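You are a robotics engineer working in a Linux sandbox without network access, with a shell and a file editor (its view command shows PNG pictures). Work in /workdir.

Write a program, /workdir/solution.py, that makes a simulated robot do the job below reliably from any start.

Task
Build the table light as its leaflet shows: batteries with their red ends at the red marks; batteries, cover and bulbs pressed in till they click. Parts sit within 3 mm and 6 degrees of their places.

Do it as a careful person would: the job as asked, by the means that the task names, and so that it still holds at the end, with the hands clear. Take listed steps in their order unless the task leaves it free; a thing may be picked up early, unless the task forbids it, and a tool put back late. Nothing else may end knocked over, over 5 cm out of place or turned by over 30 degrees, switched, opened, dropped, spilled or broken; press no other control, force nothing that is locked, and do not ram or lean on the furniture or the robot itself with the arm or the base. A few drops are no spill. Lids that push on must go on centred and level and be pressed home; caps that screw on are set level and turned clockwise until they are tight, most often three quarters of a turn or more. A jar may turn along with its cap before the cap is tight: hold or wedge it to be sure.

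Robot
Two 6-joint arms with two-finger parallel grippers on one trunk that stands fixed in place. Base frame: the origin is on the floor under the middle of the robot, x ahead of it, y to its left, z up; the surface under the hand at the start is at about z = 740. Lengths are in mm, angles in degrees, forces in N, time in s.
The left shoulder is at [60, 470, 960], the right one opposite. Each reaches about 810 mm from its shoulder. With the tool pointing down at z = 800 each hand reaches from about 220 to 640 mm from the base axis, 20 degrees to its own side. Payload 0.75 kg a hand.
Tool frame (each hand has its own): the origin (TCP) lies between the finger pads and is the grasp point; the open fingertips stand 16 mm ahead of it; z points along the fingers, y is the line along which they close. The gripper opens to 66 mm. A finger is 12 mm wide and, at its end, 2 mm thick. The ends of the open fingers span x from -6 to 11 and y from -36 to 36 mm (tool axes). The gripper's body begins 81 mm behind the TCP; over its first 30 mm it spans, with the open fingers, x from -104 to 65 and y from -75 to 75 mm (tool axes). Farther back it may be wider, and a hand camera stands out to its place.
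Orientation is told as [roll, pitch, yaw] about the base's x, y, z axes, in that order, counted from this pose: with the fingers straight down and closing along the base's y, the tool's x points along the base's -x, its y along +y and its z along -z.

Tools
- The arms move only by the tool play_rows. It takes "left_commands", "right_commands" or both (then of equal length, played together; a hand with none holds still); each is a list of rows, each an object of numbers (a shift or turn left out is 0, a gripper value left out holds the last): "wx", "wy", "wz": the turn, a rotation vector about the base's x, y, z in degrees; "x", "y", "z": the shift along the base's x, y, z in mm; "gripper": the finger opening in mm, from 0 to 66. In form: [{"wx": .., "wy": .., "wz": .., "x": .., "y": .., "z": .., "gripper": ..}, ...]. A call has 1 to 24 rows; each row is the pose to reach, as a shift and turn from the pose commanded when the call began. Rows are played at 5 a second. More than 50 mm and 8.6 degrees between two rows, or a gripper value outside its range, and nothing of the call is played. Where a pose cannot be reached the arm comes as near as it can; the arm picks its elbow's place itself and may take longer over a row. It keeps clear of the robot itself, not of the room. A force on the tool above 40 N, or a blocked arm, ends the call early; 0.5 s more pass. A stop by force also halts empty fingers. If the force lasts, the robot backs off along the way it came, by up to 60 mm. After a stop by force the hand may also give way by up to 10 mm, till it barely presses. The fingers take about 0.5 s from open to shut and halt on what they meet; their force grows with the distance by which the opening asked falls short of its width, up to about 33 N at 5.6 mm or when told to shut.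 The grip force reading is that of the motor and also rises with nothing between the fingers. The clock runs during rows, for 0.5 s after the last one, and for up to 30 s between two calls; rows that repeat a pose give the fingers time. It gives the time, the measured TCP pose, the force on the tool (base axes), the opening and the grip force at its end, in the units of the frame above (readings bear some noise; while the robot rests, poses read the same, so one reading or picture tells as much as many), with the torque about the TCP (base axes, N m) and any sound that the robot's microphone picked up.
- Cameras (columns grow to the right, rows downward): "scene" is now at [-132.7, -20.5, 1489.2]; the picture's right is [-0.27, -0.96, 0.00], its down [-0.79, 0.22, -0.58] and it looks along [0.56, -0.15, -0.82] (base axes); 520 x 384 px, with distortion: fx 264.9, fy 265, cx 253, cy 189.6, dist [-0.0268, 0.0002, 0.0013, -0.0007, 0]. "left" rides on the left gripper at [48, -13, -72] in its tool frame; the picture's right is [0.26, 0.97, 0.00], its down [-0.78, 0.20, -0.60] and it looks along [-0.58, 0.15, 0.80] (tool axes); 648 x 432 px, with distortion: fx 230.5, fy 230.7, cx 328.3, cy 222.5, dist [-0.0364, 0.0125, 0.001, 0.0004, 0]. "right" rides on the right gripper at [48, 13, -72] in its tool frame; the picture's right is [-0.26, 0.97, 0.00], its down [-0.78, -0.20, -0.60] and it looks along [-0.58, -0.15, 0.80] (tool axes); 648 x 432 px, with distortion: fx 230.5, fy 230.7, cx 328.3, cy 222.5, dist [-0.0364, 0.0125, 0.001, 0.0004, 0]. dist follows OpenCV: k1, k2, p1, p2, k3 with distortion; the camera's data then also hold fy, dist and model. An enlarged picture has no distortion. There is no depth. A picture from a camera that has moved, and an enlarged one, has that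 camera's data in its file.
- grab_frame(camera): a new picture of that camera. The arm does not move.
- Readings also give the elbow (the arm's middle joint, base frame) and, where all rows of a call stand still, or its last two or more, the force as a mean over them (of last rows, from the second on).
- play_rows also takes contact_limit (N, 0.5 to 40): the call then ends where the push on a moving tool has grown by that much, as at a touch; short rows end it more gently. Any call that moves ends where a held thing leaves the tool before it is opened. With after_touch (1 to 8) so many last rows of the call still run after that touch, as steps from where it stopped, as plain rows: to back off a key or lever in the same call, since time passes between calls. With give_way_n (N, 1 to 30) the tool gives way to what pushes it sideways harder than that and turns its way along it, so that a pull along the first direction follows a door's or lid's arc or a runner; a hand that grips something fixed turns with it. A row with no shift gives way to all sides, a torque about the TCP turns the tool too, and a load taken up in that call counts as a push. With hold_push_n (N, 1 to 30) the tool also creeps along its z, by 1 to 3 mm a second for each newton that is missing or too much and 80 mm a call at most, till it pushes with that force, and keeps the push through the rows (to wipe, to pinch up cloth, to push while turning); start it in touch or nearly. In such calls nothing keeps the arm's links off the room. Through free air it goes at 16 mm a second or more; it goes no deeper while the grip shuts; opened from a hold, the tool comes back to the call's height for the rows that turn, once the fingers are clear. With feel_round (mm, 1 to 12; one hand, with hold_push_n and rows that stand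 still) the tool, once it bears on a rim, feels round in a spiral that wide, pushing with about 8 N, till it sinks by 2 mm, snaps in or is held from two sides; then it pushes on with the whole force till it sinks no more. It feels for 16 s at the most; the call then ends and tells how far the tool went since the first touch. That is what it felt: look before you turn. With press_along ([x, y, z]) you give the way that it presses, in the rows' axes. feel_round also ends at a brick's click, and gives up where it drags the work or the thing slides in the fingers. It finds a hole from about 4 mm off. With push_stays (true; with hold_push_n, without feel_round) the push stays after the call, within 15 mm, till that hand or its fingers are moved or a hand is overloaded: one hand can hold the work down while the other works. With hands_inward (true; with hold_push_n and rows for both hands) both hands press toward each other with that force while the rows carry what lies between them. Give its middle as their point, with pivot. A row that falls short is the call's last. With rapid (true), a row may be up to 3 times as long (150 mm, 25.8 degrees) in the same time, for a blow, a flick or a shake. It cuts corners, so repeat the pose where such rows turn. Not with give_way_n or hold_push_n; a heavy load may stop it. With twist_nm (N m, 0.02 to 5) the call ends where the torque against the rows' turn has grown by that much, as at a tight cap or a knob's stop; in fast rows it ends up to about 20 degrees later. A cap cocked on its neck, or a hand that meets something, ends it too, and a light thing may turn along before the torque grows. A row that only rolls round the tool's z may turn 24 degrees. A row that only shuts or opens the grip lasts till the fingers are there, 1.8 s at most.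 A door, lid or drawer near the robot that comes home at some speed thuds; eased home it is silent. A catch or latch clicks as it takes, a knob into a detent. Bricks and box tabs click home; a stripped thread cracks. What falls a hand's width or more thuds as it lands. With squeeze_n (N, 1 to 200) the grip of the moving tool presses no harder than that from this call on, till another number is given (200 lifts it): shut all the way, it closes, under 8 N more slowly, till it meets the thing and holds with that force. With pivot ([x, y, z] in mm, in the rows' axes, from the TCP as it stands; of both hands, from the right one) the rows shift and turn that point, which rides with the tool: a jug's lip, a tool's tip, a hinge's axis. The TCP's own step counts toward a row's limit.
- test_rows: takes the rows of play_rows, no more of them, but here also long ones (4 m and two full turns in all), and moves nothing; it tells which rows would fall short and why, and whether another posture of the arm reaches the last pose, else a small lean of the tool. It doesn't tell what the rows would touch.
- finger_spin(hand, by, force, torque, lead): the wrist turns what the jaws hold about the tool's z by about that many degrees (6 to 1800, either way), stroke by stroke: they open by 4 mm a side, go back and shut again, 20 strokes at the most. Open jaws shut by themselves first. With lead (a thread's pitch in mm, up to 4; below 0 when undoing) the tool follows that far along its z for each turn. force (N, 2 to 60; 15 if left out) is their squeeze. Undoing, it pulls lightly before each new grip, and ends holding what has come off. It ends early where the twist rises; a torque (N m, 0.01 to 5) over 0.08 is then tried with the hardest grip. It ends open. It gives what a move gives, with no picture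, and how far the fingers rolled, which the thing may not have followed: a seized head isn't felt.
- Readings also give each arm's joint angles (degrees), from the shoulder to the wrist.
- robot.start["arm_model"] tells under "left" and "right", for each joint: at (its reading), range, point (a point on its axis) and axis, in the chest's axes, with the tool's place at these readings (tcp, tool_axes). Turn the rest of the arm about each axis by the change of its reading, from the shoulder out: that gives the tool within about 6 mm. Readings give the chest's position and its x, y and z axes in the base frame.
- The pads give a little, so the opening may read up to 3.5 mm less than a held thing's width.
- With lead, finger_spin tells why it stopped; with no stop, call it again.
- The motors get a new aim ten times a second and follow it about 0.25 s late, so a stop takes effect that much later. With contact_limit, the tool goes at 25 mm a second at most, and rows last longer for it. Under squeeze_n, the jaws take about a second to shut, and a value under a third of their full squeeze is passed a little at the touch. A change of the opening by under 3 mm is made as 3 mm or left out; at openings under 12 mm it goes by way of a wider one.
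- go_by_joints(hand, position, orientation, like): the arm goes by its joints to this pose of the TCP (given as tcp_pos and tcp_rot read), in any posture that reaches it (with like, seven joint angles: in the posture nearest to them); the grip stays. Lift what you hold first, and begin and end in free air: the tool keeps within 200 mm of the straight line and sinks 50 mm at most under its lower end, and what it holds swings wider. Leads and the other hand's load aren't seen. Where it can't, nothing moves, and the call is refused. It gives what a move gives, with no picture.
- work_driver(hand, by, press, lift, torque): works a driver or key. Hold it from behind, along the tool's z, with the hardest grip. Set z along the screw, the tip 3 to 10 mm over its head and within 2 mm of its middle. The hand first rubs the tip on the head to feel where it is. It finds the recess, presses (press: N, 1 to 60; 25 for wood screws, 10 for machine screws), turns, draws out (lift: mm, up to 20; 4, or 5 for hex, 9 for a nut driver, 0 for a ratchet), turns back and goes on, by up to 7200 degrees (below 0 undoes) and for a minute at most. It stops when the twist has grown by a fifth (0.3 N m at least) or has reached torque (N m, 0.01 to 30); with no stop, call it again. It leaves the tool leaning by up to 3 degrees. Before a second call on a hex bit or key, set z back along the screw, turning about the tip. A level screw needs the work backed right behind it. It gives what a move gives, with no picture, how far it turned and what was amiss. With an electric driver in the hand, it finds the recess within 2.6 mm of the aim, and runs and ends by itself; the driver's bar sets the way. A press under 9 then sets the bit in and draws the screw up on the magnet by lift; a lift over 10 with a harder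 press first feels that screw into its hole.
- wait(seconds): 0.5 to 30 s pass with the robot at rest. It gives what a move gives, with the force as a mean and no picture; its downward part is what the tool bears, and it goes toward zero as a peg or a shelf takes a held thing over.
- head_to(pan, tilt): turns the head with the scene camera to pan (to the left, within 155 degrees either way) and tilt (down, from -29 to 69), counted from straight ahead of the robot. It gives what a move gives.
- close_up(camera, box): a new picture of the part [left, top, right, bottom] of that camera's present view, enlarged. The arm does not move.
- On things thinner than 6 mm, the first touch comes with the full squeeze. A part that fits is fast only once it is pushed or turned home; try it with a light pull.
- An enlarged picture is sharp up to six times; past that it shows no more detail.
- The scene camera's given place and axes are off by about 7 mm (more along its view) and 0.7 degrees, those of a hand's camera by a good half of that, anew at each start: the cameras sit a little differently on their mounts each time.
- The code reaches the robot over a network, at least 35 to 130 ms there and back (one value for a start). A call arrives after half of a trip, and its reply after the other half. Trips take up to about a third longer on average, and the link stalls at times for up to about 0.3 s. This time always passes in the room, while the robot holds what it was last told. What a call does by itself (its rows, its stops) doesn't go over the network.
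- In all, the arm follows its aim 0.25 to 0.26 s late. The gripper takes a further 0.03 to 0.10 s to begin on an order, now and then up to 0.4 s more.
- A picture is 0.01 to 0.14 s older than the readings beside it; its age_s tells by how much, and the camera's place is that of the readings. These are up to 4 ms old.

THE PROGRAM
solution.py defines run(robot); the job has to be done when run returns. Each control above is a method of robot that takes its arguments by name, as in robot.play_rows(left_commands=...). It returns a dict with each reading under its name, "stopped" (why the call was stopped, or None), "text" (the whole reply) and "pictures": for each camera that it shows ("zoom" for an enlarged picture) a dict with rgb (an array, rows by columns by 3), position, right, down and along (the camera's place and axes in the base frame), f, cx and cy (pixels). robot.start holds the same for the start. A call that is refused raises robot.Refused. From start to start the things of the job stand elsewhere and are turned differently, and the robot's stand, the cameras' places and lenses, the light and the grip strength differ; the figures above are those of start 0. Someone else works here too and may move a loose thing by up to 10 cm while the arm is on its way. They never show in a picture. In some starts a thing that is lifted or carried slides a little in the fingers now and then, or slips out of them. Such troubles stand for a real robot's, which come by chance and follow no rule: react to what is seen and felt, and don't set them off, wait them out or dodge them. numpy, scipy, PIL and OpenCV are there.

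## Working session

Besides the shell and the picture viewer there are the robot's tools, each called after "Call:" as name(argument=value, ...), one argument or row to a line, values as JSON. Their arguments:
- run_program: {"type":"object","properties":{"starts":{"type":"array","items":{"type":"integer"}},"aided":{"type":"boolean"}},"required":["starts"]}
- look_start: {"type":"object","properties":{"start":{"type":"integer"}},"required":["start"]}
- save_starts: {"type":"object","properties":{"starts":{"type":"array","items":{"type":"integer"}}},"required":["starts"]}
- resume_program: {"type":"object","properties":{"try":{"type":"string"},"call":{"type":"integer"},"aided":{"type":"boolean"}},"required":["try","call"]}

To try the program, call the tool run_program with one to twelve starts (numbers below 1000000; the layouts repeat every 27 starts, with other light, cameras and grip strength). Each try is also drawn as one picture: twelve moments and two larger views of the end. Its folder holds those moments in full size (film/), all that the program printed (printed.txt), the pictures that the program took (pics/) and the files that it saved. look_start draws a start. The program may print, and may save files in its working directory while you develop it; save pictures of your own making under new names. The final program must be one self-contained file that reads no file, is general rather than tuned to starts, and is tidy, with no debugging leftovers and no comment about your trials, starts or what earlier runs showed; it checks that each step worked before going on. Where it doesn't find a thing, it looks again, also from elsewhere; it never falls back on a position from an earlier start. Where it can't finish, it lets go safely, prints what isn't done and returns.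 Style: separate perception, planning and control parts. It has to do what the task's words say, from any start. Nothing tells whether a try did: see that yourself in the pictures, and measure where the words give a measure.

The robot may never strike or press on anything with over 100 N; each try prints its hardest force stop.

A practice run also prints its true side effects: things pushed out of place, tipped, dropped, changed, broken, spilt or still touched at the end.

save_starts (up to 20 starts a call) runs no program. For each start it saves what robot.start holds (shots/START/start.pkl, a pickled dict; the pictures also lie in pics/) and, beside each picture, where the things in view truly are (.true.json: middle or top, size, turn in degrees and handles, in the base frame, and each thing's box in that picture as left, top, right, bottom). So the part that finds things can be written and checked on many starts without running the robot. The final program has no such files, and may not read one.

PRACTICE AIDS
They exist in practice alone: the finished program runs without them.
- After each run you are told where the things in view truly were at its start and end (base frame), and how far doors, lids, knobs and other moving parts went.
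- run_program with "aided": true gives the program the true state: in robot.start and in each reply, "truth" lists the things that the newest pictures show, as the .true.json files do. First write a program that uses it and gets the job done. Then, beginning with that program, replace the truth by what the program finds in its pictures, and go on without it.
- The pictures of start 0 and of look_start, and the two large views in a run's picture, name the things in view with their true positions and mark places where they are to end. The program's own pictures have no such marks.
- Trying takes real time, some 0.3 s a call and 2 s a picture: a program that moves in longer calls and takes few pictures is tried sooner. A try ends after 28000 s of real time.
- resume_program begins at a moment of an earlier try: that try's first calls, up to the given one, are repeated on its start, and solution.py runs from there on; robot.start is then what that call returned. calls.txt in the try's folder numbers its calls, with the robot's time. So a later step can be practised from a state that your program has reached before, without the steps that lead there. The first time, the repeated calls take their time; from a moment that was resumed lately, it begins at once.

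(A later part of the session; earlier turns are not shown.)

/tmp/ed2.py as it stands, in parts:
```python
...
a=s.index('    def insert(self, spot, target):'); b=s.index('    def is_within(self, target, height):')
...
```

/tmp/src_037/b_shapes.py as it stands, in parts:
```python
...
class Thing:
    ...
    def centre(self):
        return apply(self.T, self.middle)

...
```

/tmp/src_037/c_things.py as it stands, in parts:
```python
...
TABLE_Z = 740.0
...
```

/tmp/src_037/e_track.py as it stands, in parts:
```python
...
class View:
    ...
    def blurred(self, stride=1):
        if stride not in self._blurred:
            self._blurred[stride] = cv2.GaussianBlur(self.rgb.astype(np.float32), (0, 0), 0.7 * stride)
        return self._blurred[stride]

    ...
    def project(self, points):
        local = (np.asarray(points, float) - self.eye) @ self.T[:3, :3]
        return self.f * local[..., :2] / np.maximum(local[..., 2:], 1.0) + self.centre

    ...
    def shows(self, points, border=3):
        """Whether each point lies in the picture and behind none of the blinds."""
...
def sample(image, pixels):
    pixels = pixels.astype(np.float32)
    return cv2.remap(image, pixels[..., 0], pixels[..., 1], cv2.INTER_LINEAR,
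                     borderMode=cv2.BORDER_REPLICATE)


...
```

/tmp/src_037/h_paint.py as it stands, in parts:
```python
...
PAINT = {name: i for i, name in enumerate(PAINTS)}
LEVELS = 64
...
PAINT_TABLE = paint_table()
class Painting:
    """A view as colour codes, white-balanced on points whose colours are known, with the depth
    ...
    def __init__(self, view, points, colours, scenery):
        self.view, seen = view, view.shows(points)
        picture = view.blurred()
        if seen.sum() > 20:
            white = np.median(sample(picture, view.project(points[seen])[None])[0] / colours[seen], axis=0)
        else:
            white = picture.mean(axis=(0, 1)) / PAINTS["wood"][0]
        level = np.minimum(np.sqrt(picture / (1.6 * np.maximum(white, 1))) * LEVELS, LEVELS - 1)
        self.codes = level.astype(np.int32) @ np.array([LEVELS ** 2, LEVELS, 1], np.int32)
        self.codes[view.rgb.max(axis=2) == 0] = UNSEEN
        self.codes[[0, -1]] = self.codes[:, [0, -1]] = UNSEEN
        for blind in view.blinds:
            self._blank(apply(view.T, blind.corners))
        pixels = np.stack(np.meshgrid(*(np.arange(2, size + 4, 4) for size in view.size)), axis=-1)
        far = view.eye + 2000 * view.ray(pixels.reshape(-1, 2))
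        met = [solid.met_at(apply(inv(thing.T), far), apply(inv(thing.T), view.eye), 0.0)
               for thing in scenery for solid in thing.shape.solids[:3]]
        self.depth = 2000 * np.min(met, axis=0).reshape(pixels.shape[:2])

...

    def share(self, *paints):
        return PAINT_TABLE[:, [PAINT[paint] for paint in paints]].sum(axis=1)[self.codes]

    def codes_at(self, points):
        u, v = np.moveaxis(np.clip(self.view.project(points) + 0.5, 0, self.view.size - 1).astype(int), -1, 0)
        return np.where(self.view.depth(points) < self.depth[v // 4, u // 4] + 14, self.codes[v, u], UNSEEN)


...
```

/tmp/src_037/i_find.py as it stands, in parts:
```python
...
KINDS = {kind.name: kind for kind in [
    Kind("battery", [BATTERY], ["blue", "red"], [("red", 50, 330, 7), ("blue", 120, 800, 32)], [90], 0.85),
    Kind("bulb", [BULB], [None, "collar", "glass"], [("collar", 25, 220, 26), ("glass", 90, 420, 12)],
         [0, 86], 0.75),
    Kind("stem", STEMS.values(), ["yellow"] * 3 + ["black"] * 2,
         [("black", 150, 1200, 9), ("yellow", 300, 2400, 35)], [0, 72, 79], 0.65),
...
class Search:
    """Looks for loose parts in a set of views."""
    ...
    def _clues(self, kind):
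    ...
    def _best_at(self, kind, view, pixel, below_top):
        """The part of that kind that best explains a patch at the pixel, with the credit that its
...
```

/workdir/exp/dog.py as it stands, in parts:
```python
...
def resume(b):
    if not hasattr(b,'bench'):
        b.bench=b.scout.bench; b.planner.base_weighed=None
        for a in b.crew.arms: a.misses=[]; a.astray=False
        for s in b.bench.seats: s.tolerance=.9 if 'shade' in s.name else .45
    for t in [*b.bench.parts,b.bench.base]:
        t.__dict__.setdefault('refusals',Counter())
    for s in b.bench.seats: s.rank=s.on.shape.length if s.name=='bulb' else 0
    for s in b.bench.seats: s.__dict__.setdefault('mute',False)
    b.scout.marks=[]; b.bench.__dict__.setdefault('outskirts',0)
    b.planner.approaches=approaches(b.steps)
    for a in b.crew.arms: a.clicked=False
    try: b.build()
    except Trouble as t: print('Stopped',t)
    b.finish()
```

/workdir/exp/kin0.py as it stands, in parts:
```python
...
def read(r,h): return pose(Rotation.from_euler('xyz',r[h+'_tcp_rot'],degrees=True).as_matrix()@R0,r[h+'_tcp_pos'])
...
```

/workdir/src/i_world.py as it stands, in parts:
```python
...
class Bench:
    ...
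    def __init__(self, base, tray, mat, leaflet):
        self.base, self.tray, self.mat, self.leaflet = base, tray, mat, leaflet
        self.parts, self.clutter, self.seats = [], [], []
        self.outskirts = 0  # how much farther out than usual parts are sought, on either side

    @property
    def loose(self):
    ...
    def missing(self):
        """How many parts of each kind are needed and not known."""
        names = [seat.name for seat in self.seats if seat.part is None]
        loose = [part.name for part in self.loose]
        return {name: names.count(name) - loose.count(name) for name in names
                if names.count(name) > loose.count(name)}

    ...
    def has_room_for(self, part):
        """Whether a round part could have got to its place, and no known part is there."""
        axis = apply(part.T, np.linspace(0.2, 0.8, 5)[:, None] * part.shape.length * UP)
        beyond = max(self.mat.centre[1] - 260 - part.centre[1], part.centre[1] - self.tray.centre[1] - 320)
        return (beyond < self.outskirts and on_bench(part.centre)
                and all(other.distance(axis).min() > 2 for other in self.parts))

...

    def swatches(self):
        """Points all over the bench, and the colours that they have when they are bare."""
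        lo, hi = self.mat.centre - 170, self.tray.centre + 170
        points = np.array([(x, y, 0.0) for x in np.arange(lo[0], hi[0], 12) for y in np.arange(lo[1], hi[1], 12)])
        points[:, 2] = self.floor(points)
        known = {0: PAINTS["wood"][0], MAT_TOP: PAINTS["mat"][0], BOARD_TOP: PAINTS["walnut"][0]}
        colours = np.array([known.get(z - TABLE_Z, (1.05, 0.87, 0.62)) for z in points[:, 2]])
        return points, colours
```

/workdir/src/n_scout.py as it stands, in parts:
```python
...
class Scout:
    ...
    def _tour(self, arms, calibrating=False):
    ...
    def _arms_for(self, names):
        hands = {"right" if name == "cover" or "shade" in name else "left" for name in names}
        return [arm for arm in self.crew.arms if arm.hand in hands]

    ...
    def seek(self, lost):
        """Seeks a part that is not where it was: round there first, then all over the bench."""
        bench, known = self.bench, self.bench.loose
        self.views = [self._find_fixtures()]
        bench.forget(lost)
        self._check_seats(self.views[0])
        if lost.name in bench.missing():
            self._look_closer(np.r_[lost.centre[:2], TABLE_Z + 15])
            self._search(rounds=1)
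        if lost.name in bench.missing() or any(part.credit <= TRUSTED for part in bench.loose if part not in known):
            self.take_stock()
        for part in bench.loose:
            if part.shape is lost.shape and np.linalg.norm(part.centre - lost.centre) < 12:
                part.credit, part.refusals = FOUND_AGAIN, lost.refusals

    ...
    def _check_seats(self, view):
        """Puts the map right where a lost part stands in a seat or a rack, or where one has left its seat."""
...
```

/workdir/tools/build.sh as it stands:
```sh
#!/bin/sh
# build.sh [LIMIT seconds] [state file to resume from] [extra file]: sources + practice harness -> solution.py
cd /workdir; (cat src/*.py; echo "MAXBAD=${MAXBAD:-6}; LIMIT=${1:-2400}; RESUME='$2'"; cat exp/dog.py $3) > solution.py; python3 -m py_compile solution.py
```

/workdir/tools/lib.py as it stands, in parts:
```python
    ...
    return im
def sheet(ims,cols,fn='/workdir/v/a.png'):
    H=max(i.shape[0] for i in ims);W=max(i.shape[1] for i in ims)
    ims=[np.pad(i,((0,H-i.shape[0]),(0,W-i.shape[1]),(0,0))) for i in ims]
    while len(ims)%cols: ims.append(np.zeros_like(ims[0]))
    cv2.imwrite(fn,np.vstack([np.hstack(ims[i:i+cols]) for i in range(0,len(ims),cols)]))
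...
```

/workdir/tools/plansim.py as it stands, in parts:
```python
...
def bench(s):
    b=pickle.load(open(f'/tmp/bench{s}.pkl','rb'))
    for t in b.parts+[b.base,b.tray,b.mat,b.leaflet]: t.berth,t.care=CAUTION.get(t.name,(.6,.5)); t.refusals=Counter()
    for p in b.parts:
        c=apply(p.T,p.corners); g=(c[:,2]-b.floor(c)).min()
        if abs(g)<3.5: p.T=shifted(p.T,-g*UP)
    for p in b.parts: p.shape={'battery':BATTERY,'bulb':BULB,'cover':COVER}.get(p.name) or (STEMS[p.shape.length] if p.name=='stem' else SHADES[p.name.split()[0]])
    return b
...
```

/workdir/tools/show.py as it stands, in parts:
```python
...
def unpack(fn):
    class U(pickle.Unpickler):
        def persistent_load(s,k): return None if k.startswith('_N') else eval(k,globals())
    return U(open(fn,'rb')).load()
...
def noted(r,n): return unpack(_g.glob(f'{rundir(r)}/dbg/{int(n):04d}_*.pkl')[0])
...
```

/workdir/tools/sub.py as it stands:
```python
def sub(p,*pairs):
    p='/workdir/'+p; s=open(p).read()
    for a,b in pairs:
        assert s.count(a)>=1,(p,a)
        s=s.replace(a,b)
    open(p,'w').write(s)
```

```bash
cd /workdir; cat src/o_carry.py
```

```text
# ======================================================================================
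# Control, part 3: picking parts up
# ======================================================================================


class Lost(Trouble):
    """A thing is not where it should be."""


class Blocked(Trouble):
    """A hand cannot get to a part."""


def centred(hold, nominal):
    """A part's pose in the tool frame once the pads have drawn it to their middle and squared it."""
    error = twist_between(nominal, hold, PADS) * [1, 0, 1, 0.3, 1, 0.3]
    error[[3, 5]] = error[[3, 5]].clip(-1.5, 1.5)
    return twist_pose(error, PADS) @ nominal


def take_hold(arm, tool, grip, opening):
    """Lowers the open hand from above to the tool pose and grips. Gives the joints' sag, and
    leaves the hand open and above again if that fails."""
    up = way_in(tool)
    arm.glide(shifted(tool, 31 * up), opening=opening)
    sag = arm.sag
    arm.close_in(PADS, apply(tool, PADS) + 21 * up, 1.3, up)
    repeats = sum(np.linalg.norm(miss[:3, 3] - tool[:3, 3]) < 15 for miss in arm.misses)
    slack = 3.5 + min(repeats, 2)  # what holds the fingers up time and again is likely to be the ground
    blocked = arm.come_down(PADS, apply(tool, PADS), 1.1, up) > slack
    if not blocked:
        arm.set_opening(0, squeeze_n=grip.squeeze)
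    note('grip', miss=twist_between(tool, arm.tool), width=arm.width, f=arm.force, ff=arm.reply[arm.hand + '_finger_force'])  #D
    if blocked or not grip.width - 5 < arm.width < grip.width + 3:
        arm.set_opening(opening, squeeze_n=FULL_SQUEEZE)
        arm.glide(shifted(tool, HOVER * up), 9, sag)
        raise Blocked("the fingers met something on the way down") if blocked else Trouble("the grip missed")
    return sag


class Carry:
    """One part in one hand, from its pick to its release."""

    def __init__(self, crew, planner, move):
        self.crew, self.planner, self.bench, self.move = crew, planner, planner.bench, move
        self.part, self.arm = move.part, move.arm
        self.hold, self.origin = None, None  # the part's pose in the tool frame; the spot it was taken from
        self.aimed = move.tool  # the tool's last goal

    @property
    def holding(self):
        return self.arm.load is not None and self.arm.width > self.move.grip.width - 6

    @property
    def grip(self):
        """The grip as it has turned out."""
        return Grip(inv(self.hold), self.move.grip.width, self.move.grip.squeeze, 0.0)

    def view(self, margin, least=0.3, also=()):
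        """A view from the hand of the part, with so many mm round it, and of further points."""
        points = self.part.centre + (self.part.reach + margin) * directions(30)
        return self.crew.eyes.from_hand(self.arm, np.vstack([points, *also]), least)

    def inspect(self):
        """Measures the part from close by and suits the move to that; gives by how much higher than
        on the map the hand sees it."""
        part, bench, failed = self.part, self.bench, []
        for _ in range(4):
            move = self.move
            self.crew.travel(self.arm, self.planner.look_posture(move, failed), bench.obstacles(), FULL_OPENING)
            view = self.view(14)
            T0 = part.T  #D
            if not gauge_loose(part, view, bench, lenient=part.credit >= FOUND_AGAIN):
                if failed:
                    raise Lost(f"{part.name}: not found where it was")
                failed.append(self.arm.q)
                continue
            rival = part.name == "stem" and abs(part.T[2, 2]) < 0.7 and likelier_stem(part, view, bench)
            if rival:
                bench.parts[bench.parts.index(part)] = rival
                raise Blocked("stem: it is of another length")
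            gauge_ground(part, view, bench)
            over = bench.settle(part, view.eye)
            self.move = self.planner.revised(move)
            if self.move is None:
                raise Blocked(f"{part.name}: out of reach where it is")
            note('inspect', d=twist_between(T0, part.T, part.centre), over=over, grip=rotvec(TOOL_DOWN @ self.move.grip.T[:3, :3]), w=self.move.grip.width, open=self.move.opening, cost=self.move.cost)  #D
            self.arm = self.move.arm
            if self.arm is move.arm and np.linalg.norm(twist_between(move.tool, self.move.tool)[3:]) < 28:
                break
        return over

    def pick(self):
        over = self.inspect()
        arm, part, move = self.arm, self.part, self.move
        self.aimed = shifted(move.tool, over * UP + self.planner.easing(move))
        self.origin, up = Spot(part.T), way_in(move.tool)
        note('eased', by=self.aimed[:2, 3] - move.tool[:2, 3]) if (self.aimed[:2, 3] != move.tool[:2, 3]).any() else None  #D
        self.crew.travel(arm, arm.posture_for(shifted(self.aimed, HOVER * up)), self.bench.obstacles(), move.opening)
        sag = self.take(shifted(part.T, over * UP), self.aimed, move.opening)
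        arm.glide(shifted(arm.tool, HOVER * up), 9, sag)
        self.look()

    def take(self, T, tool, opening):
        """Grips the part, which is at T, with the tool at that pose; gives the joints' sag."""
        arm, part, grip = self.arm, self.part, self.move.grip
        sag = take_hold(arm, tool, grip, opening)
        met = inv(arm.tool) @ T
        self.hold = centred(met, like(part.shape, inv(grip.T), met))
        arm.load = apply(self.hold, part.corners)
        return sag

    def look(self, least=0.3, also=()):
        """Measures how the part sits in the hand, in a view that shows further points too; gives that."""
        arm, part = self.arm, self.part
        part.T = arm.tool @ self.hold
        if not self.holding:
            raise Lost(f"{part.name}: it slipped out of the fingers")
        view = self.view(6, least, also)
        fit = gauge_held(part, view, arm.tool, self.bench.sight_blockers(but=part))
        note('held', view, [Thing(part.name, part.shape, fit.T)], share=fit.share, n=fit.count, d=twist_between(self.hold, inv(arm.tool) @ fit.T, PADS), w=arm.width)  #D
        if fit.share > 0.45:
            self.hold = inv(arm.tool) @ fit.T
        part.T, arm.load = arm.tool @ self.hold, apply(self.hold, part.corners)
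        return view


# ======================================================================================
# Control, part 4: putting parts in place
# ======================================================================================

HOME = 2.1  # how far over its place a part may be seen when it is down
BOTTOM = 1.0  # a part that gets lower than this over its place has sunk past its click
ENTERING_PUSHES = ((3.0, 0.0), (7.0, 0.0), (5.0, 3.0))  # newtons, and mm of stirring
SEATING_PUSHES = (3.0, 8.0, 15.0)
CLICK_PUSHES = (0.2, 0.45, 0.66)  # as shares of the fingers' squeeze: beyond that a part slides
TOP_PUSHES = (8.0, 20.0, 29.0)
TOP_OPENINGS = {"battery": 6.0, "cover": 12.0, "bulb": 6.0}
# Where a part is aimed in each attempt, in mm along the camera's sight and across it.
AIMS = [(0, 0), (0, 0), (1.3, 0), (-1.3, 0), (0, 1.3), (0, -1.3)]


class Misfit(Trouble):
    """A part does not belong in the seat in which it is tried."""


class Placing:
    """The putting of a held part on a spot."""

    def __init__(self, carry, spot):
        self.carry, self.spot, self.arm, self.part, self.bench = carry, spot, carry.arm, carry.part, carry.bench
        self.target = None  # the spot's pose as the hand's camera shows it
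        self.sag = None  # the joints' sag before the part touches anything
        self.inside = spot.entry - 3  # the height over the target below which the part is in its guide
        self.silences = 0  # how often a press on the part's top has brought no click
        self.release, self.arm.clicked = FULL_OPENING, False

    @property
    def clicked(self):
        return self.spot.clicks and self.arm.clicked

    @property
    def may_belong_higher(self):
        """Whether a seat of a higher rank is free for the part, which then may catch at that height."""
        seat = self.spot.seat
        return seat is not None and any(other.rank > seat.rank for other in self.bench.free_seats(self.part))

    @property
    def lead(self):
        """The point of the part that has to find its way in, in the tool frame."""
        upright = isinstance(self.part.shape, Turned) and abs(self.part.T[2, 2]) > 0.9
        return apply(self.carry.hold, np.zeros(3) if upright else self.part.middle)

    def tool_over(self, height):
        """The tool's pose when the part is so high over the target."""
        return shifted(self.target, height * UP) @ inv(self.carry.hold)

    def goal(self, height):
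        return apply(self.tool_over(height), self.lead)

    @property
    def off(self):
        """How far the lead is from where it is to end."""
        return apply(self.arm.tool, self.lead) - self.goal(0)

    def is_within(self, height):
        """Whether the part is in its guide, and lower over the target than that."""
        return self.off[2] < height and np.hypot(*self.off[:2]) < 8

    def carry_out(self):
        self.bring_over()
        if self.spot.guide:
            self.insert()
        else:
            self.lay_down()

    def look(self, guide_may_hide=False):
        """Measures both the part in the hand and the spot."""
        spot = self.spot
        if spot.guide:
            least = 0.3 if spot.guide.name == "stem" else 0.55
            self.sight(self.carry.look(least, spot.T[:3, 3] + 32 * directions(20)), guide_may_hide)
        else:
            self.carry.look()
            self.target = like(self.part.shape, spot.T, self.part.T)

    def sight(self, view, guide_may_hide):
        """Sets the target by how the view shows the guide; the map of the base follows that."""
        bench, spot, guide = self.bench, self.spot, self.spot.guide
        seen = gauge_guide(guide, view, bench.sight_blockers(but=guide))
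        note('guide', view, [Thing(guide.name, guide.shape, seen.T), self.part], bench.sight_blockers(but=guide), share=seen.share, n=seen.count, d=twist_between(guide.T, seen.T, spot.T[:3, 3]))  #D
        if not (guide_may_hide and seen.count < (75 if "shade" in self.part.name else 55)):
            if seen.share < 0.5 or seen.count < 20:
                raise Lost(f"{guide.name}: not found where it was")
            self.target = seen.T @ spot.local
            if guide is bench.base:
                bench.move_base(seen.T)
            elif spot.seat:
                bench.move_base(shifted(bench.base.T, apply(seen.T, guide.middle) - guide.centre))
        self.target = like(self.part.shape, self.target, self.part.T)

    def bring_over(self):
        """Carries the part to above the spot, anew if either turns out to have shifted."""
        arm, part, carry = self.arm, self.part, self.carry
        for _ in range(3):
            plan = carry.planner.put_pose(arm, part, self.spot, carry.grip)
            if plan is None:
                raise Trouble(f"{part.name}: it cannot be put there as it sits in the fingers")
            carry.aimed, self.release = plan
            above = arm.posture_for(shifted(carry.aimed, self.spot.hover * UP))
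            carry.crew.travel(arm, above, self.bench.obstacles(but=part))
            self.look()
            if np.linalg.norm(twist_between(carry.aimed, self.tool_over(0))) < 14:
                return
        raise Trouble(f"{part.name}: it keeps shifting")

    def lay_down(self):
        arm = self.arm
        arm.glide(self.tool_over(12))
        self.sag = arm.sag
        arm.close_in(self.lead, self.goal(0), 3.0)
        arm.press(arm.aim, self.lead, 2.0)
        arm.relax(self.sag)
        self.part.T = arm.tool @ self.carry.hold
        self.bench.settle(self.part)
        self.let_go(self.spot.hover)

    def insert(self):
        """Puts the part into its guide and lets go of it there. A click counts, whatever follows it."""
        part, seat = self.part, self.spot.seat
        try:
            self.work_in()
        except Trouble:
            if not self.clicked:
                raise
        if self.clicked:
            self.bench.seat(part, seat)
            return self.let_go(self.spot.hover)
        self.let_go(self.spot.hover)
        self.confirm()
        if seat:
            self.bench.seat(part, seat, mute=seat.clicks)

    def work_in(self):
        for aim in AIMS:
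            self.line_up(*aim)
            if self.go_in():
                return
            self.lift_out()
            self.look()
        raise Trouble(f"{self.part.name}: it does not go in")

    def line_up(self, along, across):
        """Turns the part as it has to be on its way down to just over the spot, and moves the target
        aside by so many mm along the camera's sight and across it."""
        arm, part = self.arm, self.part
        arm.glide(self.tool_over(self.spot.clear + 13))
        self.look()
        for height in (9, 6):
            held = arm.tool @ self.carry.hold
            self.target = like(part.shape, self.target, held)
            if np.linalg.norm(twist_between(held, self.target)[3:]) > min(1.5, 55 / part.reach):
                arm.glide(self.tool_over(self.spot.clear + height))
        sight = unit((self.target[:3, 3] - apply(arm.tool, arm.mount[:3, 3])) * [1, 1, 0])
        self.target, self.sag = shifted(self.target, along * sight + across * np.cross(UP, sight)), arm.sag

    def go_in(self):
        """One attempt from just over the guide; tells whether the part is to stay as it ends."""
        arm, part, spot, carry = self.arm, self.part, self.spot, self.carry
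        over = arm.close_in(self.lead, self.goal(spot.entry + 2), spot.tolerance)
        note('lined', miss=twist_between(self.target, arm.tool @ carry.hold), f=arm.force, q=arm.q)  #D
        if over > 8 and self.may_belong_higher:
            self.bench.rule_out(part, spot.seat)
            self.lift_out()
            raise Misfit(f"{part.name}: it does not come down here, so it is tried elsewhere")
        hold, lowest = carry.hold, self.push_in()
        arm.relax(self.sag)
        if self.clicked:
            return True
        slid = max(-self.off[2], 0.0)
        carry.hold = inv(arm.tool) @ shifted(arm.tool @ hold, slid * UP)
        self.look(guide_may_hide=True)
        note('seated', off=twist_between(self.target, part.T), home=self.is_within(HOME), f=arm.force, slid=slid, lowest=lowest)  #D
        if not spot.clicks:
            return self.is_within(HOME)
        bottomed = lowest < BOTTOM and slid < 2 and self.is_within(BOTTOM)
        if not (bottomed and self.bench.has_choice(part, spot.seat)):
            if not self.is_within(self.inside):
                return False
            grasp, spot_held = arm.tool, apply(inv(hold), PADS)
            pressed = self.push_on_top()
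            if self.clicked:
                return True
            carry.take(part.T, shifted(grasp, apply(part.T, spot_held) - apply(grasp, PADS)), self.release)
            self.look(guide_may_hide=True)
            note('retaken', off=twist_between(self.target, part.T), pressed=pressed)  #D
            self.silences += pressed
            down = BOTTOM if part.name != "bulb" else 1.5 if self.silences < 2 else 2 * HOME
            if not (pressed and self.is_within(down)):
                return False
        if part.refusals[spot.seat.rank] >= MOST_REFUSALS:
            return True
        part.refusals[spot.seat.rank] += 1
        self.lift_out()
        raise Misfit(f"{part.name}: no click here, so it is tried elsewhere")

    def push_in(self):
        """Sets the part on its guide with a light push and, if it enters, presses it home: till it
        is down or, if it is to click, till it clicks or slides in the fingers. Gives how low over
        the target it got before the last and hardest push."""
        arm, spot = self.arm, self.spot
        arm.creep(self.lead, self.goal(spot.entry - 2))
        touch = arm.aim
        for newtons, stir in ENTERING_PUSHES:
            arm.press(touch, self.lead, newtons, stir)
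            note('enter', N=newtons, miss=twist_between(self.target, arm.tool @ self.carry.hold), f=arm.force, click=int(self.clicked))  #D
            if self.off[2] < self.inside or self.clicked:
                break
        else:
            if self.part.name == "bulb" and self.off[2] < spot.entry + 4.5:  # the rim is felt higher than it is seen
                self.inside = max(self.inside, min(self.off[2] - 4, spot.entry - 1.3))
            return self.off[2]
        touch, heights = arm.lowered(touch, spot.entry - 2 - 2 * spot.clicks), [self.off[2]]
        with suppress(Trouble):
            for newtons in arm.squeeze * np.array(CLICK_PUSHES) if spot.clicks else SEATING_PUSHES:
                if self.clicked:
                    break
                arm.press(touch, self.lead, newtons)
                note('press', N=newtons, miss=twist_between(self.target, arm.tool @ self.carry.hold), f=arm.force, click=int(self.clicked), w=arm.width)  #D
                heights.append(self.off[2])
                if heights[-1] < (-1.0 if spot.clicks else 1.3):
                    break
        return min(heights[:3])

    def push_on_top(self):
        """Lets go of the part and presses on its top till it clicks, as the pads' friction alone
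        may be too weak for that. Tells whether the fingers stayed on it; without a click, makes
        sure that the part is still there."""
        arm, part, opening = self.arm, self.part, TOP_OPENINGS[self.part.name]
        centre = part.centre  #D
        self.let_go(part.top[2] + 10 - apply(arm.tool, FINGER_END.corners)[:, 2].min())
        gauge_loose(part, self.carry.view(14), self.bench)
        above, (tool, point) = arm.tool, self.carry.planner.press_pose(arm, part, opening)
        note('topfrom', d=part.centre - centre, point=point, turn=twist_between(arm.tool, tool)[3:], z=tool[:3, 2])  #D
        arm.glide(shifted(tool, 10 * UP), opening=opening)
        goal, stays = apply(tool, point), True
        arm.come_down(point, goal, 0.8)
        touch, height = arm.aim, arm.tool[2, 3]
        with suppress(Trouble):
            for newtons in TOP_PUSHES:
                if stays and not self.clicked:
                    arm.press(arm.lowered(touch, height - arm.tool[2, 3]), point, newtons)
                    off = apply(arm.tool, point) - goal
                    stays = off[2] > -9 and np.hypot(*off[:2]) < 6
                    note('top', N=newtons, off=off, f=arm.force, click=int(self.clicked), w=arm.width)  #D
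        with suppress(Trouble):
            arm.relax(self.sag)
        arm.set_opening(opening + 8)
        arm.glide(shifted(arm.tool, 8 * UP), 8, self.sag)
        if not self.clicked:
            arm.glide(above, opening=self.release)
            if not gauge_loose(part, self.carry.view(14), self.bench):
                raise Lost(f"{part.name}: it gave way under the fingers")
        return stays

    def lift_out(self):
        """Lifts the part out of its guide; one that might catch on the way up goes aside first."""
        arm, spot = self.arm, self.spot
        if self.may_belong_higher and self.off[2] < spot.entry + 5:
            arm.glide(shifted(arm.tool, (spot.entry + 5 - self.off[2]) * UP), 7, self.sag)
            tools = shifted(arm.tool, 7 * about(2, np.arange(0, 360, 45))[:, 0])
            room = arm_gaps(arm, arm.posture_for(tools), arm.width, self.bench.obstacles(but=self.part))
            arm.glide(tools[room.min(axis=1).argmax()], 7, self.sag)
        arm.glide(shifted(arm.tool, (spot.hover - self.off[2]) * UP), 7, self.sag)

    def let_go(self, height):
        arm = self.arm
        arm.set_opening(self.release, squeeze_n=FULL_SQUEEZE)
        arm.load = None
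        arm.glide(shifted(arm.tool, height * way_in(arm.tool)), 8, self.sag)

    def confirm(self):
        """Looks whether the part has stayed where it was put."""
        part = self.part
        part.T = like(part.shape, self.spot.T, part.T)
        view = self.carry.view(25, 0.5)
        if not gauge_loose(part, view, self.bench):
            raise Lost(f"{part.name}: it did not stay where it was put")
        self.sight(view, guide_may_hide=True)
        off = twist_between(like(part.shape, self.target, part.T), part.T)
        note('stayed', off=off)  #D
        if np.hypot(*off[:2]) > 8 or off[2] > 4 or np.linalg.norm(off[3:]) > 6:
            raise Trouble(f"{part.name}: it sits askew")
        part.T = like(part.shape, self.spot.T, part.T)
```

```bash
cd /workdir; cat > /tmp/e.py <<'E'
exec(open('/workdir/tools/sub.py').read())
sub('src/h_paint.py',
("""        level = np.minimum(np.sqrt(picture / (1.6 * np.maximum(white, 1))) * LEVELS, LEVELS - 1)
""","""        self.white = np.maximum(white, 1)
        level = np.minimum(np.sqrt(picture / (1.6 * self.white)) * LEVELS, LEVELS - 1)
"""),
("""    def share(self, *paints):""",'''    def swatches(self):
        """Points far and wide on the table that show brightly, and their colours."""
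        points = np.array([(x, y, TABLE_Z) for x in range(200, 780, 15) for y in range(-720, 720, 15)])
        points = points[self.view.shows(points)]
        colours = sample(self.view.blurred(), self.view.project(points)[None])[0] / self.white
        bright = colours.min(axis=1) > 0.15
        return points[bright], colours[bright]

    def share(self, *paints):'''))
sub('src/i_world.py',
("""        self.outskirts = 0  # how much farther out than usual parts are sought, on either side
""","""        self.outskirts = 0  # how much farther out than usual parts are sought, on either side
        self.backdrop = None  # swatches that reach that far out
"""),
('''        """Points all over the bench, and the colours that they have when they are bare."""
''','''        """Points all over the bench, and the colours that they have when they are bare."""
        if self.backdrop:
            return self.backdrop
'''))
sub('src/n_scout.py',
("""        self._check_seats(self.views[0])
        self._tour(self._arms_for(bench.missing()))
""","""        self._check_seats(self.views[0])
        if bench.outskirts and not bench.backdrop:
            bench.backdrop = Painting(self.views[0], *bench.swatches(), [bench.base]).swatches()
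        self._tour(self._arms_for(bench.missing()))
"""))
sub('exp/dog.py',("b.bench.__dict__.setdefault('outskirts',0)","b.bench.__dict__.setdefault('outskirts',0); b.bench.__dict__.setdefault('backdrop',None)"))
E
python3 /tmp/e.py; cat > /tmp/t2.py <<'E'
import sys; sys.argv=['x']
__name__='m'
exec(open('/workdir/tools/show.py').read())
b=unpack('/workdir/runs/039_start130/dbg/state_1026.pkl'); bench=b.bench; bench.backdrop=None
ov=b.scout.views[0]; print(ov.source[0])
bench.backdrop=Painting(ov,*bench.swatches(),[bench.base]).swatches()
P=np.array([558,537,747.])
pts,cols=bench.swatches(); print(len(pts),pts.min(axis=0),pts.max(axis=0))
for n in (78,159,232,299):
    v=noted('039_130',n)['view']
    s=Search(bench,[v]); print(n,v.shows(pts).sum(),s.paintings[0].white)
    for view,px,bt in s._clues(KINDS['bulb']):
        p=s._best_at(KINDS['bulb'],view,px,bt)
        if p and p.credit>.15: print('  ',px.round(),p and (p.centre.round(),round(p.credit,2),p.dbg,bench.has_room_for(p)))
E
python3 /tmp/t2.py
```

```text
scene
2844 [ 200. -720.  740.] [770. 705. 740.]
78 242 [202.54 177.76 139.79]
   [617. 287.] (array([548., 538., 748.]), np.float64(0.23), (np.float64(0.65), 0.44), True)
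   [628. 301.] (array([549., 535., 746.]), np.float64(0.17), (np.float64(0.64), 0.33), True)
159 435 [196.44 170.05 130.38]
   [313. 223.] (array([551., 541., 748.]), np.float64(0.19), (np.float64(0.62), 0.4), True)
   [300. 213.] (array([551., 541., 748.]), np.float64(0.19), (np.float64(0.62), 0.4), True)
232 310 [213.94 183.54 142.7 ]
   [324. 294.] (array([547., 537., 748.]), np.float64(0.2), (np.float64(0.67), 0.35), True)
299 369 [208.14 180.53 141.2 ]
```

```bash
cd /workdir; cat >> /tmp/t2.py <<'E'
near=np.linalg.norm(pts[:,:2]-[558,500],axis=1)<25; print(cols[near].round(2))
bench.backdrop=None; p0,c0=bench.swatches(); pa=Painting(ov,p0,c0,[bench.base]); print('ov white',pa.white)
for n in (4,7,10,13,29,32,37):
    v=noted('039_130',n)['view']; a=Painting(v,p0,c0,[bench.base]).white; bb=Painting(v,pts,cols,[bench.base]).white; print(n,v.shows(p0).sum(),a.round(),bb.round())
bench.backdrop=(pts,cols)
ims=[]
for n in (159,232):
    v=noted('039_130',n)['view']; pa=Search(bench,[v]).paintings[0]
    u,w=v.project(P).astype(int); sl=(slice(w-60,w+60),slice(u-90,u+90))
    ims.append(np.hstack([v.rgb[sl]]+[np.repeat((255*pa.share(k)[sl])[...,None],3,2).astype(np.uint8) for k in ('glass','collar','wood','mat')]))
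cv2.imwrite('/workdir/v/a.png',np.vstack(ims)[...,::-1])
E
python3 /tmp/t2.py | tail -20
```

```text
   [300. 213.] (array([551., 541., 748.]), np.float64(0.19), (np.float64(0.62), 0.4), True)
232 310 [213.94 183.54 142.7 ]
   [324. 294.] (array([547., 537., 748.]), np.float64(0.2), (np.float64(0.67), 0.35), True)
299 369 [208.14 180.53 141.2 ]
[[1.08 0.99 0.79]
 [1.09 1.   0.8 ]
 [1.09 1.01 0.82]
 [1.08 0.95 0.75]
 [1.09 0.97 0.76]
 [1.08 0.95 0.75]
 [1.   0.83 0.61]
 [1.   0.83 0.62]]
ov white [224.27 191.33 144.26]
4 882 [202. 180. 145.] [196. 172. 135.]
7 1230 [188. 168. 132.] [184. 160. 125.]
10 545 [202. 182. 148.] [197. 173. 137.]
13 1132 [209. 187. 149.] [203. 177. 140.]
29 523 [209. 185. 147.] [200. 176. 139.]
32 709 [199. 177. 137.] [199. 174. 138.]
37 160 [169. 151. 120.] [175. 154. 122.]
```

View /workdir/v/a.png

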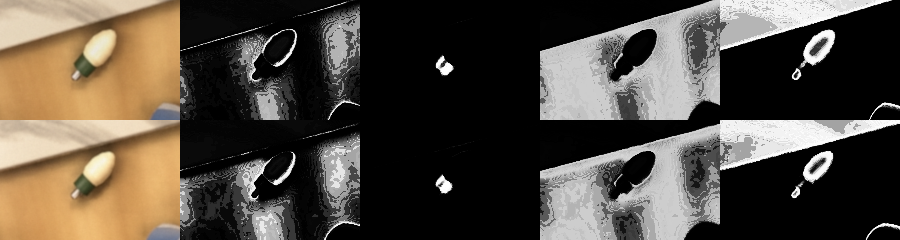

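```bash
cd /workdir; cat > /tmp/e.py <<'E'
exec(open('/workdir/tools/sub.py').read())
s=open('src/h_paint.py').read()
i=s.index('    def swatches(self):'); j=s.index('    def share(self')
s=s[:i]+'''    def bare_wood(self):
        """Points far and wide on the table at which its top shows."""
        points = np.array([(x, y, TABLE_Z) for x in range(200, 780, 12) for y in range(-720, 720, 12)])
        return points[PAINT_TABLE[self.codes_at(points), PAINT["wood"]] > 0.3]

'''+s[j:]
open('src/h_paint.py','w').write(s)
sub('src/h_paint.py',
("""        self.white = np.maximum(white, 1)
        level = np.minimum(np.sqrt(picture / (1.6 * self.white)) * LEVELS, LEVELS - 1)
""","""        self.white = white  #D
        level = np.minimum(np.sqrt(picture / (1.6 * np.maximum(white, 1))) * LEVELS, LEVELS - 1)
"""))
sub('src/i_world.py',
("""        self.backdrop = None  # swatches that reach that far out
""","""        self.backdrop = np.zeros((0, 3))  # bare points of the table that reach that far out
"""),
("""        if self.backdrop:
            return self.backdrop
""",""),
("""        points = np.array([(x, y, 0.0) for x in np.arange(lo[0], hi[0], 12) for y in np.arange(lo[1], hi[1], 12)])
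""","""        points = np.array([(x, y, 0.0) for x in np.arange(lo[0], hi[0], 12) for y in np.arange(lo[1], hi[1], 12)])
        points = np.vstack([points, self.backdrop[((self.backdrop < lo) | (self.backdrop > hi))[:, :2].any(axis=1)]])
"""))
sub('src/n_scout.py',
("""        if bench.outskirts and not bench.backdrop:
            bench.backdrop = Painting(self.views[0], *bench.swatches(), [bench.base]).swatches()
""","""        if bench.outskirts:
            bench.backdrop = Painting(self.views[0], *bench.swatches(), [bench.base]).bare_wood()
"""))
sub('exp/dog.py',("setdefault('backdrop',None)","setdefault('backdrop',np.zeros((0,3)))"))
E
python3 /tmp/e.py; cat > /tmp/t2.py <<'E'
import sys; sys.argv=['x']
__name__='m'
exec(open('/workdir/tools/show.py').read())
b=unpack('/workdir/runs/039_start130/dbg/state_1026.pkl'); bench=b.bench; bench.backdrop=np.zeros((0,3))
ov=b.scout.views[0]; print(ov.source[0])
bench.backdrop=Painting(ov,*bench.swatches(),[bench.base]).bare_wood()
P=np.array([558,537,747.])
pts,cols=bench.swatches(); print(len(pts),pts.min(axis=0),pts.max(axis=0))
for n in (78,159,232,299):
    v=noted('039_130',n)['view']
    s=Search(bench,[v]); print(n,v.shows(pts).sum(),s.paintings[0].white)
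    for view,px,bt in s._clues(KINDS['bulb']):
        p=s._best_at(KINDS['bulb'],view,px,bt)
        if p and p.credit>.15: print('  ',px.round(),p and (p.centre.round(),round(p.credit,2),p.dbg,bench.has_room_for(p)))
E
python3 /tmp/t2.py
```

```text
scene
3718 [ 224. -720.  740.] [776.  708.  791.2]
78 169 [203.74 185.6  159.4 ]
   [616. 287.] (array([559., 540., 746.]), np.float64(0.49), (np.float64(0.69), 0.85), True)
   [589. 299.] (array([559., 540., 746.]), np.float64(0.51), (np.float64(0.71), 0.85), True)
159 325 [197.97 182.51 152.39]
   [313. 223.] (array([560., 539., 747.]), np.float64(0.53), (np.float64(0.74), 0.83), True)
232 147 [231.9  210.62 179.35]
   [324. 295.] (array([560., 539., 747.]), np.float64(0.52), (np.float64(0.74), 0.82), True)
299 213 [211.69 196.12 168.3 ]
   [311. 227.] (array([559., 539., 747.]), np.float64(0.56), (np.float64(0.73), 0.91), True)
```

```bash
cd /workdir; MAXBAD=12 tools/build.sh 4800 /workdir/runs/037_start130/dbg/state_779.pkl && echo ok
```

```text
ok
```

Call:
resume_program(
  try="037_start130",
  call=779,
  aided=true,
)

```text
start 130: the program ran to its end; ended at 2202 s after 715 calls; force stops 0; side effects: none; picture: runs/040_start130/film.png
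truly, at the start (base frame, mm): table light base middle [492.0, -82.0, 761.0], turned 87.0 degrees; short stem middle [542.0, 237.0, 778.0], turned -31.0 degrees; red shade middle [529.0, -300.0, 768.0], turned -36.0 degrees; medium stem middle [512.0, 67.0, 774.0], turned -31.0 degrees; yellow shade middle [665.0, -367.0, 768.0], turned -73.0 degrees; tall stem middle [440.0, 282.0, 799.0], turned 90.0 degrees; green shade middle [602.0, -262.0, 768.0], turned 112.0 degrees; medium stem middle [440.0, 138.0, 789.0], turned 90.0 degrees; purple shade middle [583.0, -386.0, 768.0], turned -139.0 degrees; short stem middle [377.0, 182.0, 770.0], turned -157.0 degrees; blue shade middle [490.0, -424.0, 768.0], turned -73.0 degrees; push-in bulb middle [371.0, 229.0, 747.0], turned -164.0 degrees; push-in bulb middle [420.0, 383.0, 747.0], turned -104.0 degrees; push-in bulb middle [394.0, 74.0, 747.0], turned -46.0 degrees; push-in bulb middle [629.0, 344.0, 747.0], turned 174.0 degrees; battery middle [688.0, 373.0, 747.0], turned 158.0 degrees
truly, at the end (base frame, mm): table light base middle [455.0, -78.0, 761.0], turned 101.0 degrees; short stem middle [408.0, 14.0, 782.0], turned 54.0 degrees; red shade middle [529.0, -300.0, 768.0], turned -37.0 degrees; medium stem middle [437.0, -133.0, 792.0], turned -128.0 degrees; yellow shade middle [665.0, -367.0, 768.0], turned -74.0 degrees; tall stem middle [427.0, -84.0, 802.0], turned -62.0 degrees; green shade middle [602.0, -262.0, 768.0], turned 112.0 degrees; medium stem middle [417.0, -34.0, 792.0], turned -10.0 degrees; purple shade middle [583.0, -386.0, 768.0], turned -139.0 degrees; short stem middle [448.0, -182.0, 782.0], turned 104.0 degrees; blue shade middle [490.0, -424.0, 768.0], turned -73.0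 degrees; push-in bulb middle [408.0, 14.0, 824.0], turned 49.0 degrees; push-in bulb middle [417.0, -34.0, 844.0], turned -43.0 degrees; push-in bulb middle [427.0, -84.0, 864.0], turned 67.0 degrees; push-in bulb middle [437.0, -133.0, 844.0], turned -92.0 degrees; push-in bulb middle [558.0, 537.0, 747.0], turned 129.0 degrees
no way is found to bring a bulb to its place
no way is found to bring a bulb to its place
no way is found to bring a bulb to its place
no way is found to bring a bulb to its place
no way is found to bring a bulb to its place
Stopped too many attempts
Not done: bulb, red shade, yellow shade, green shade, purple shade, blue shade
```

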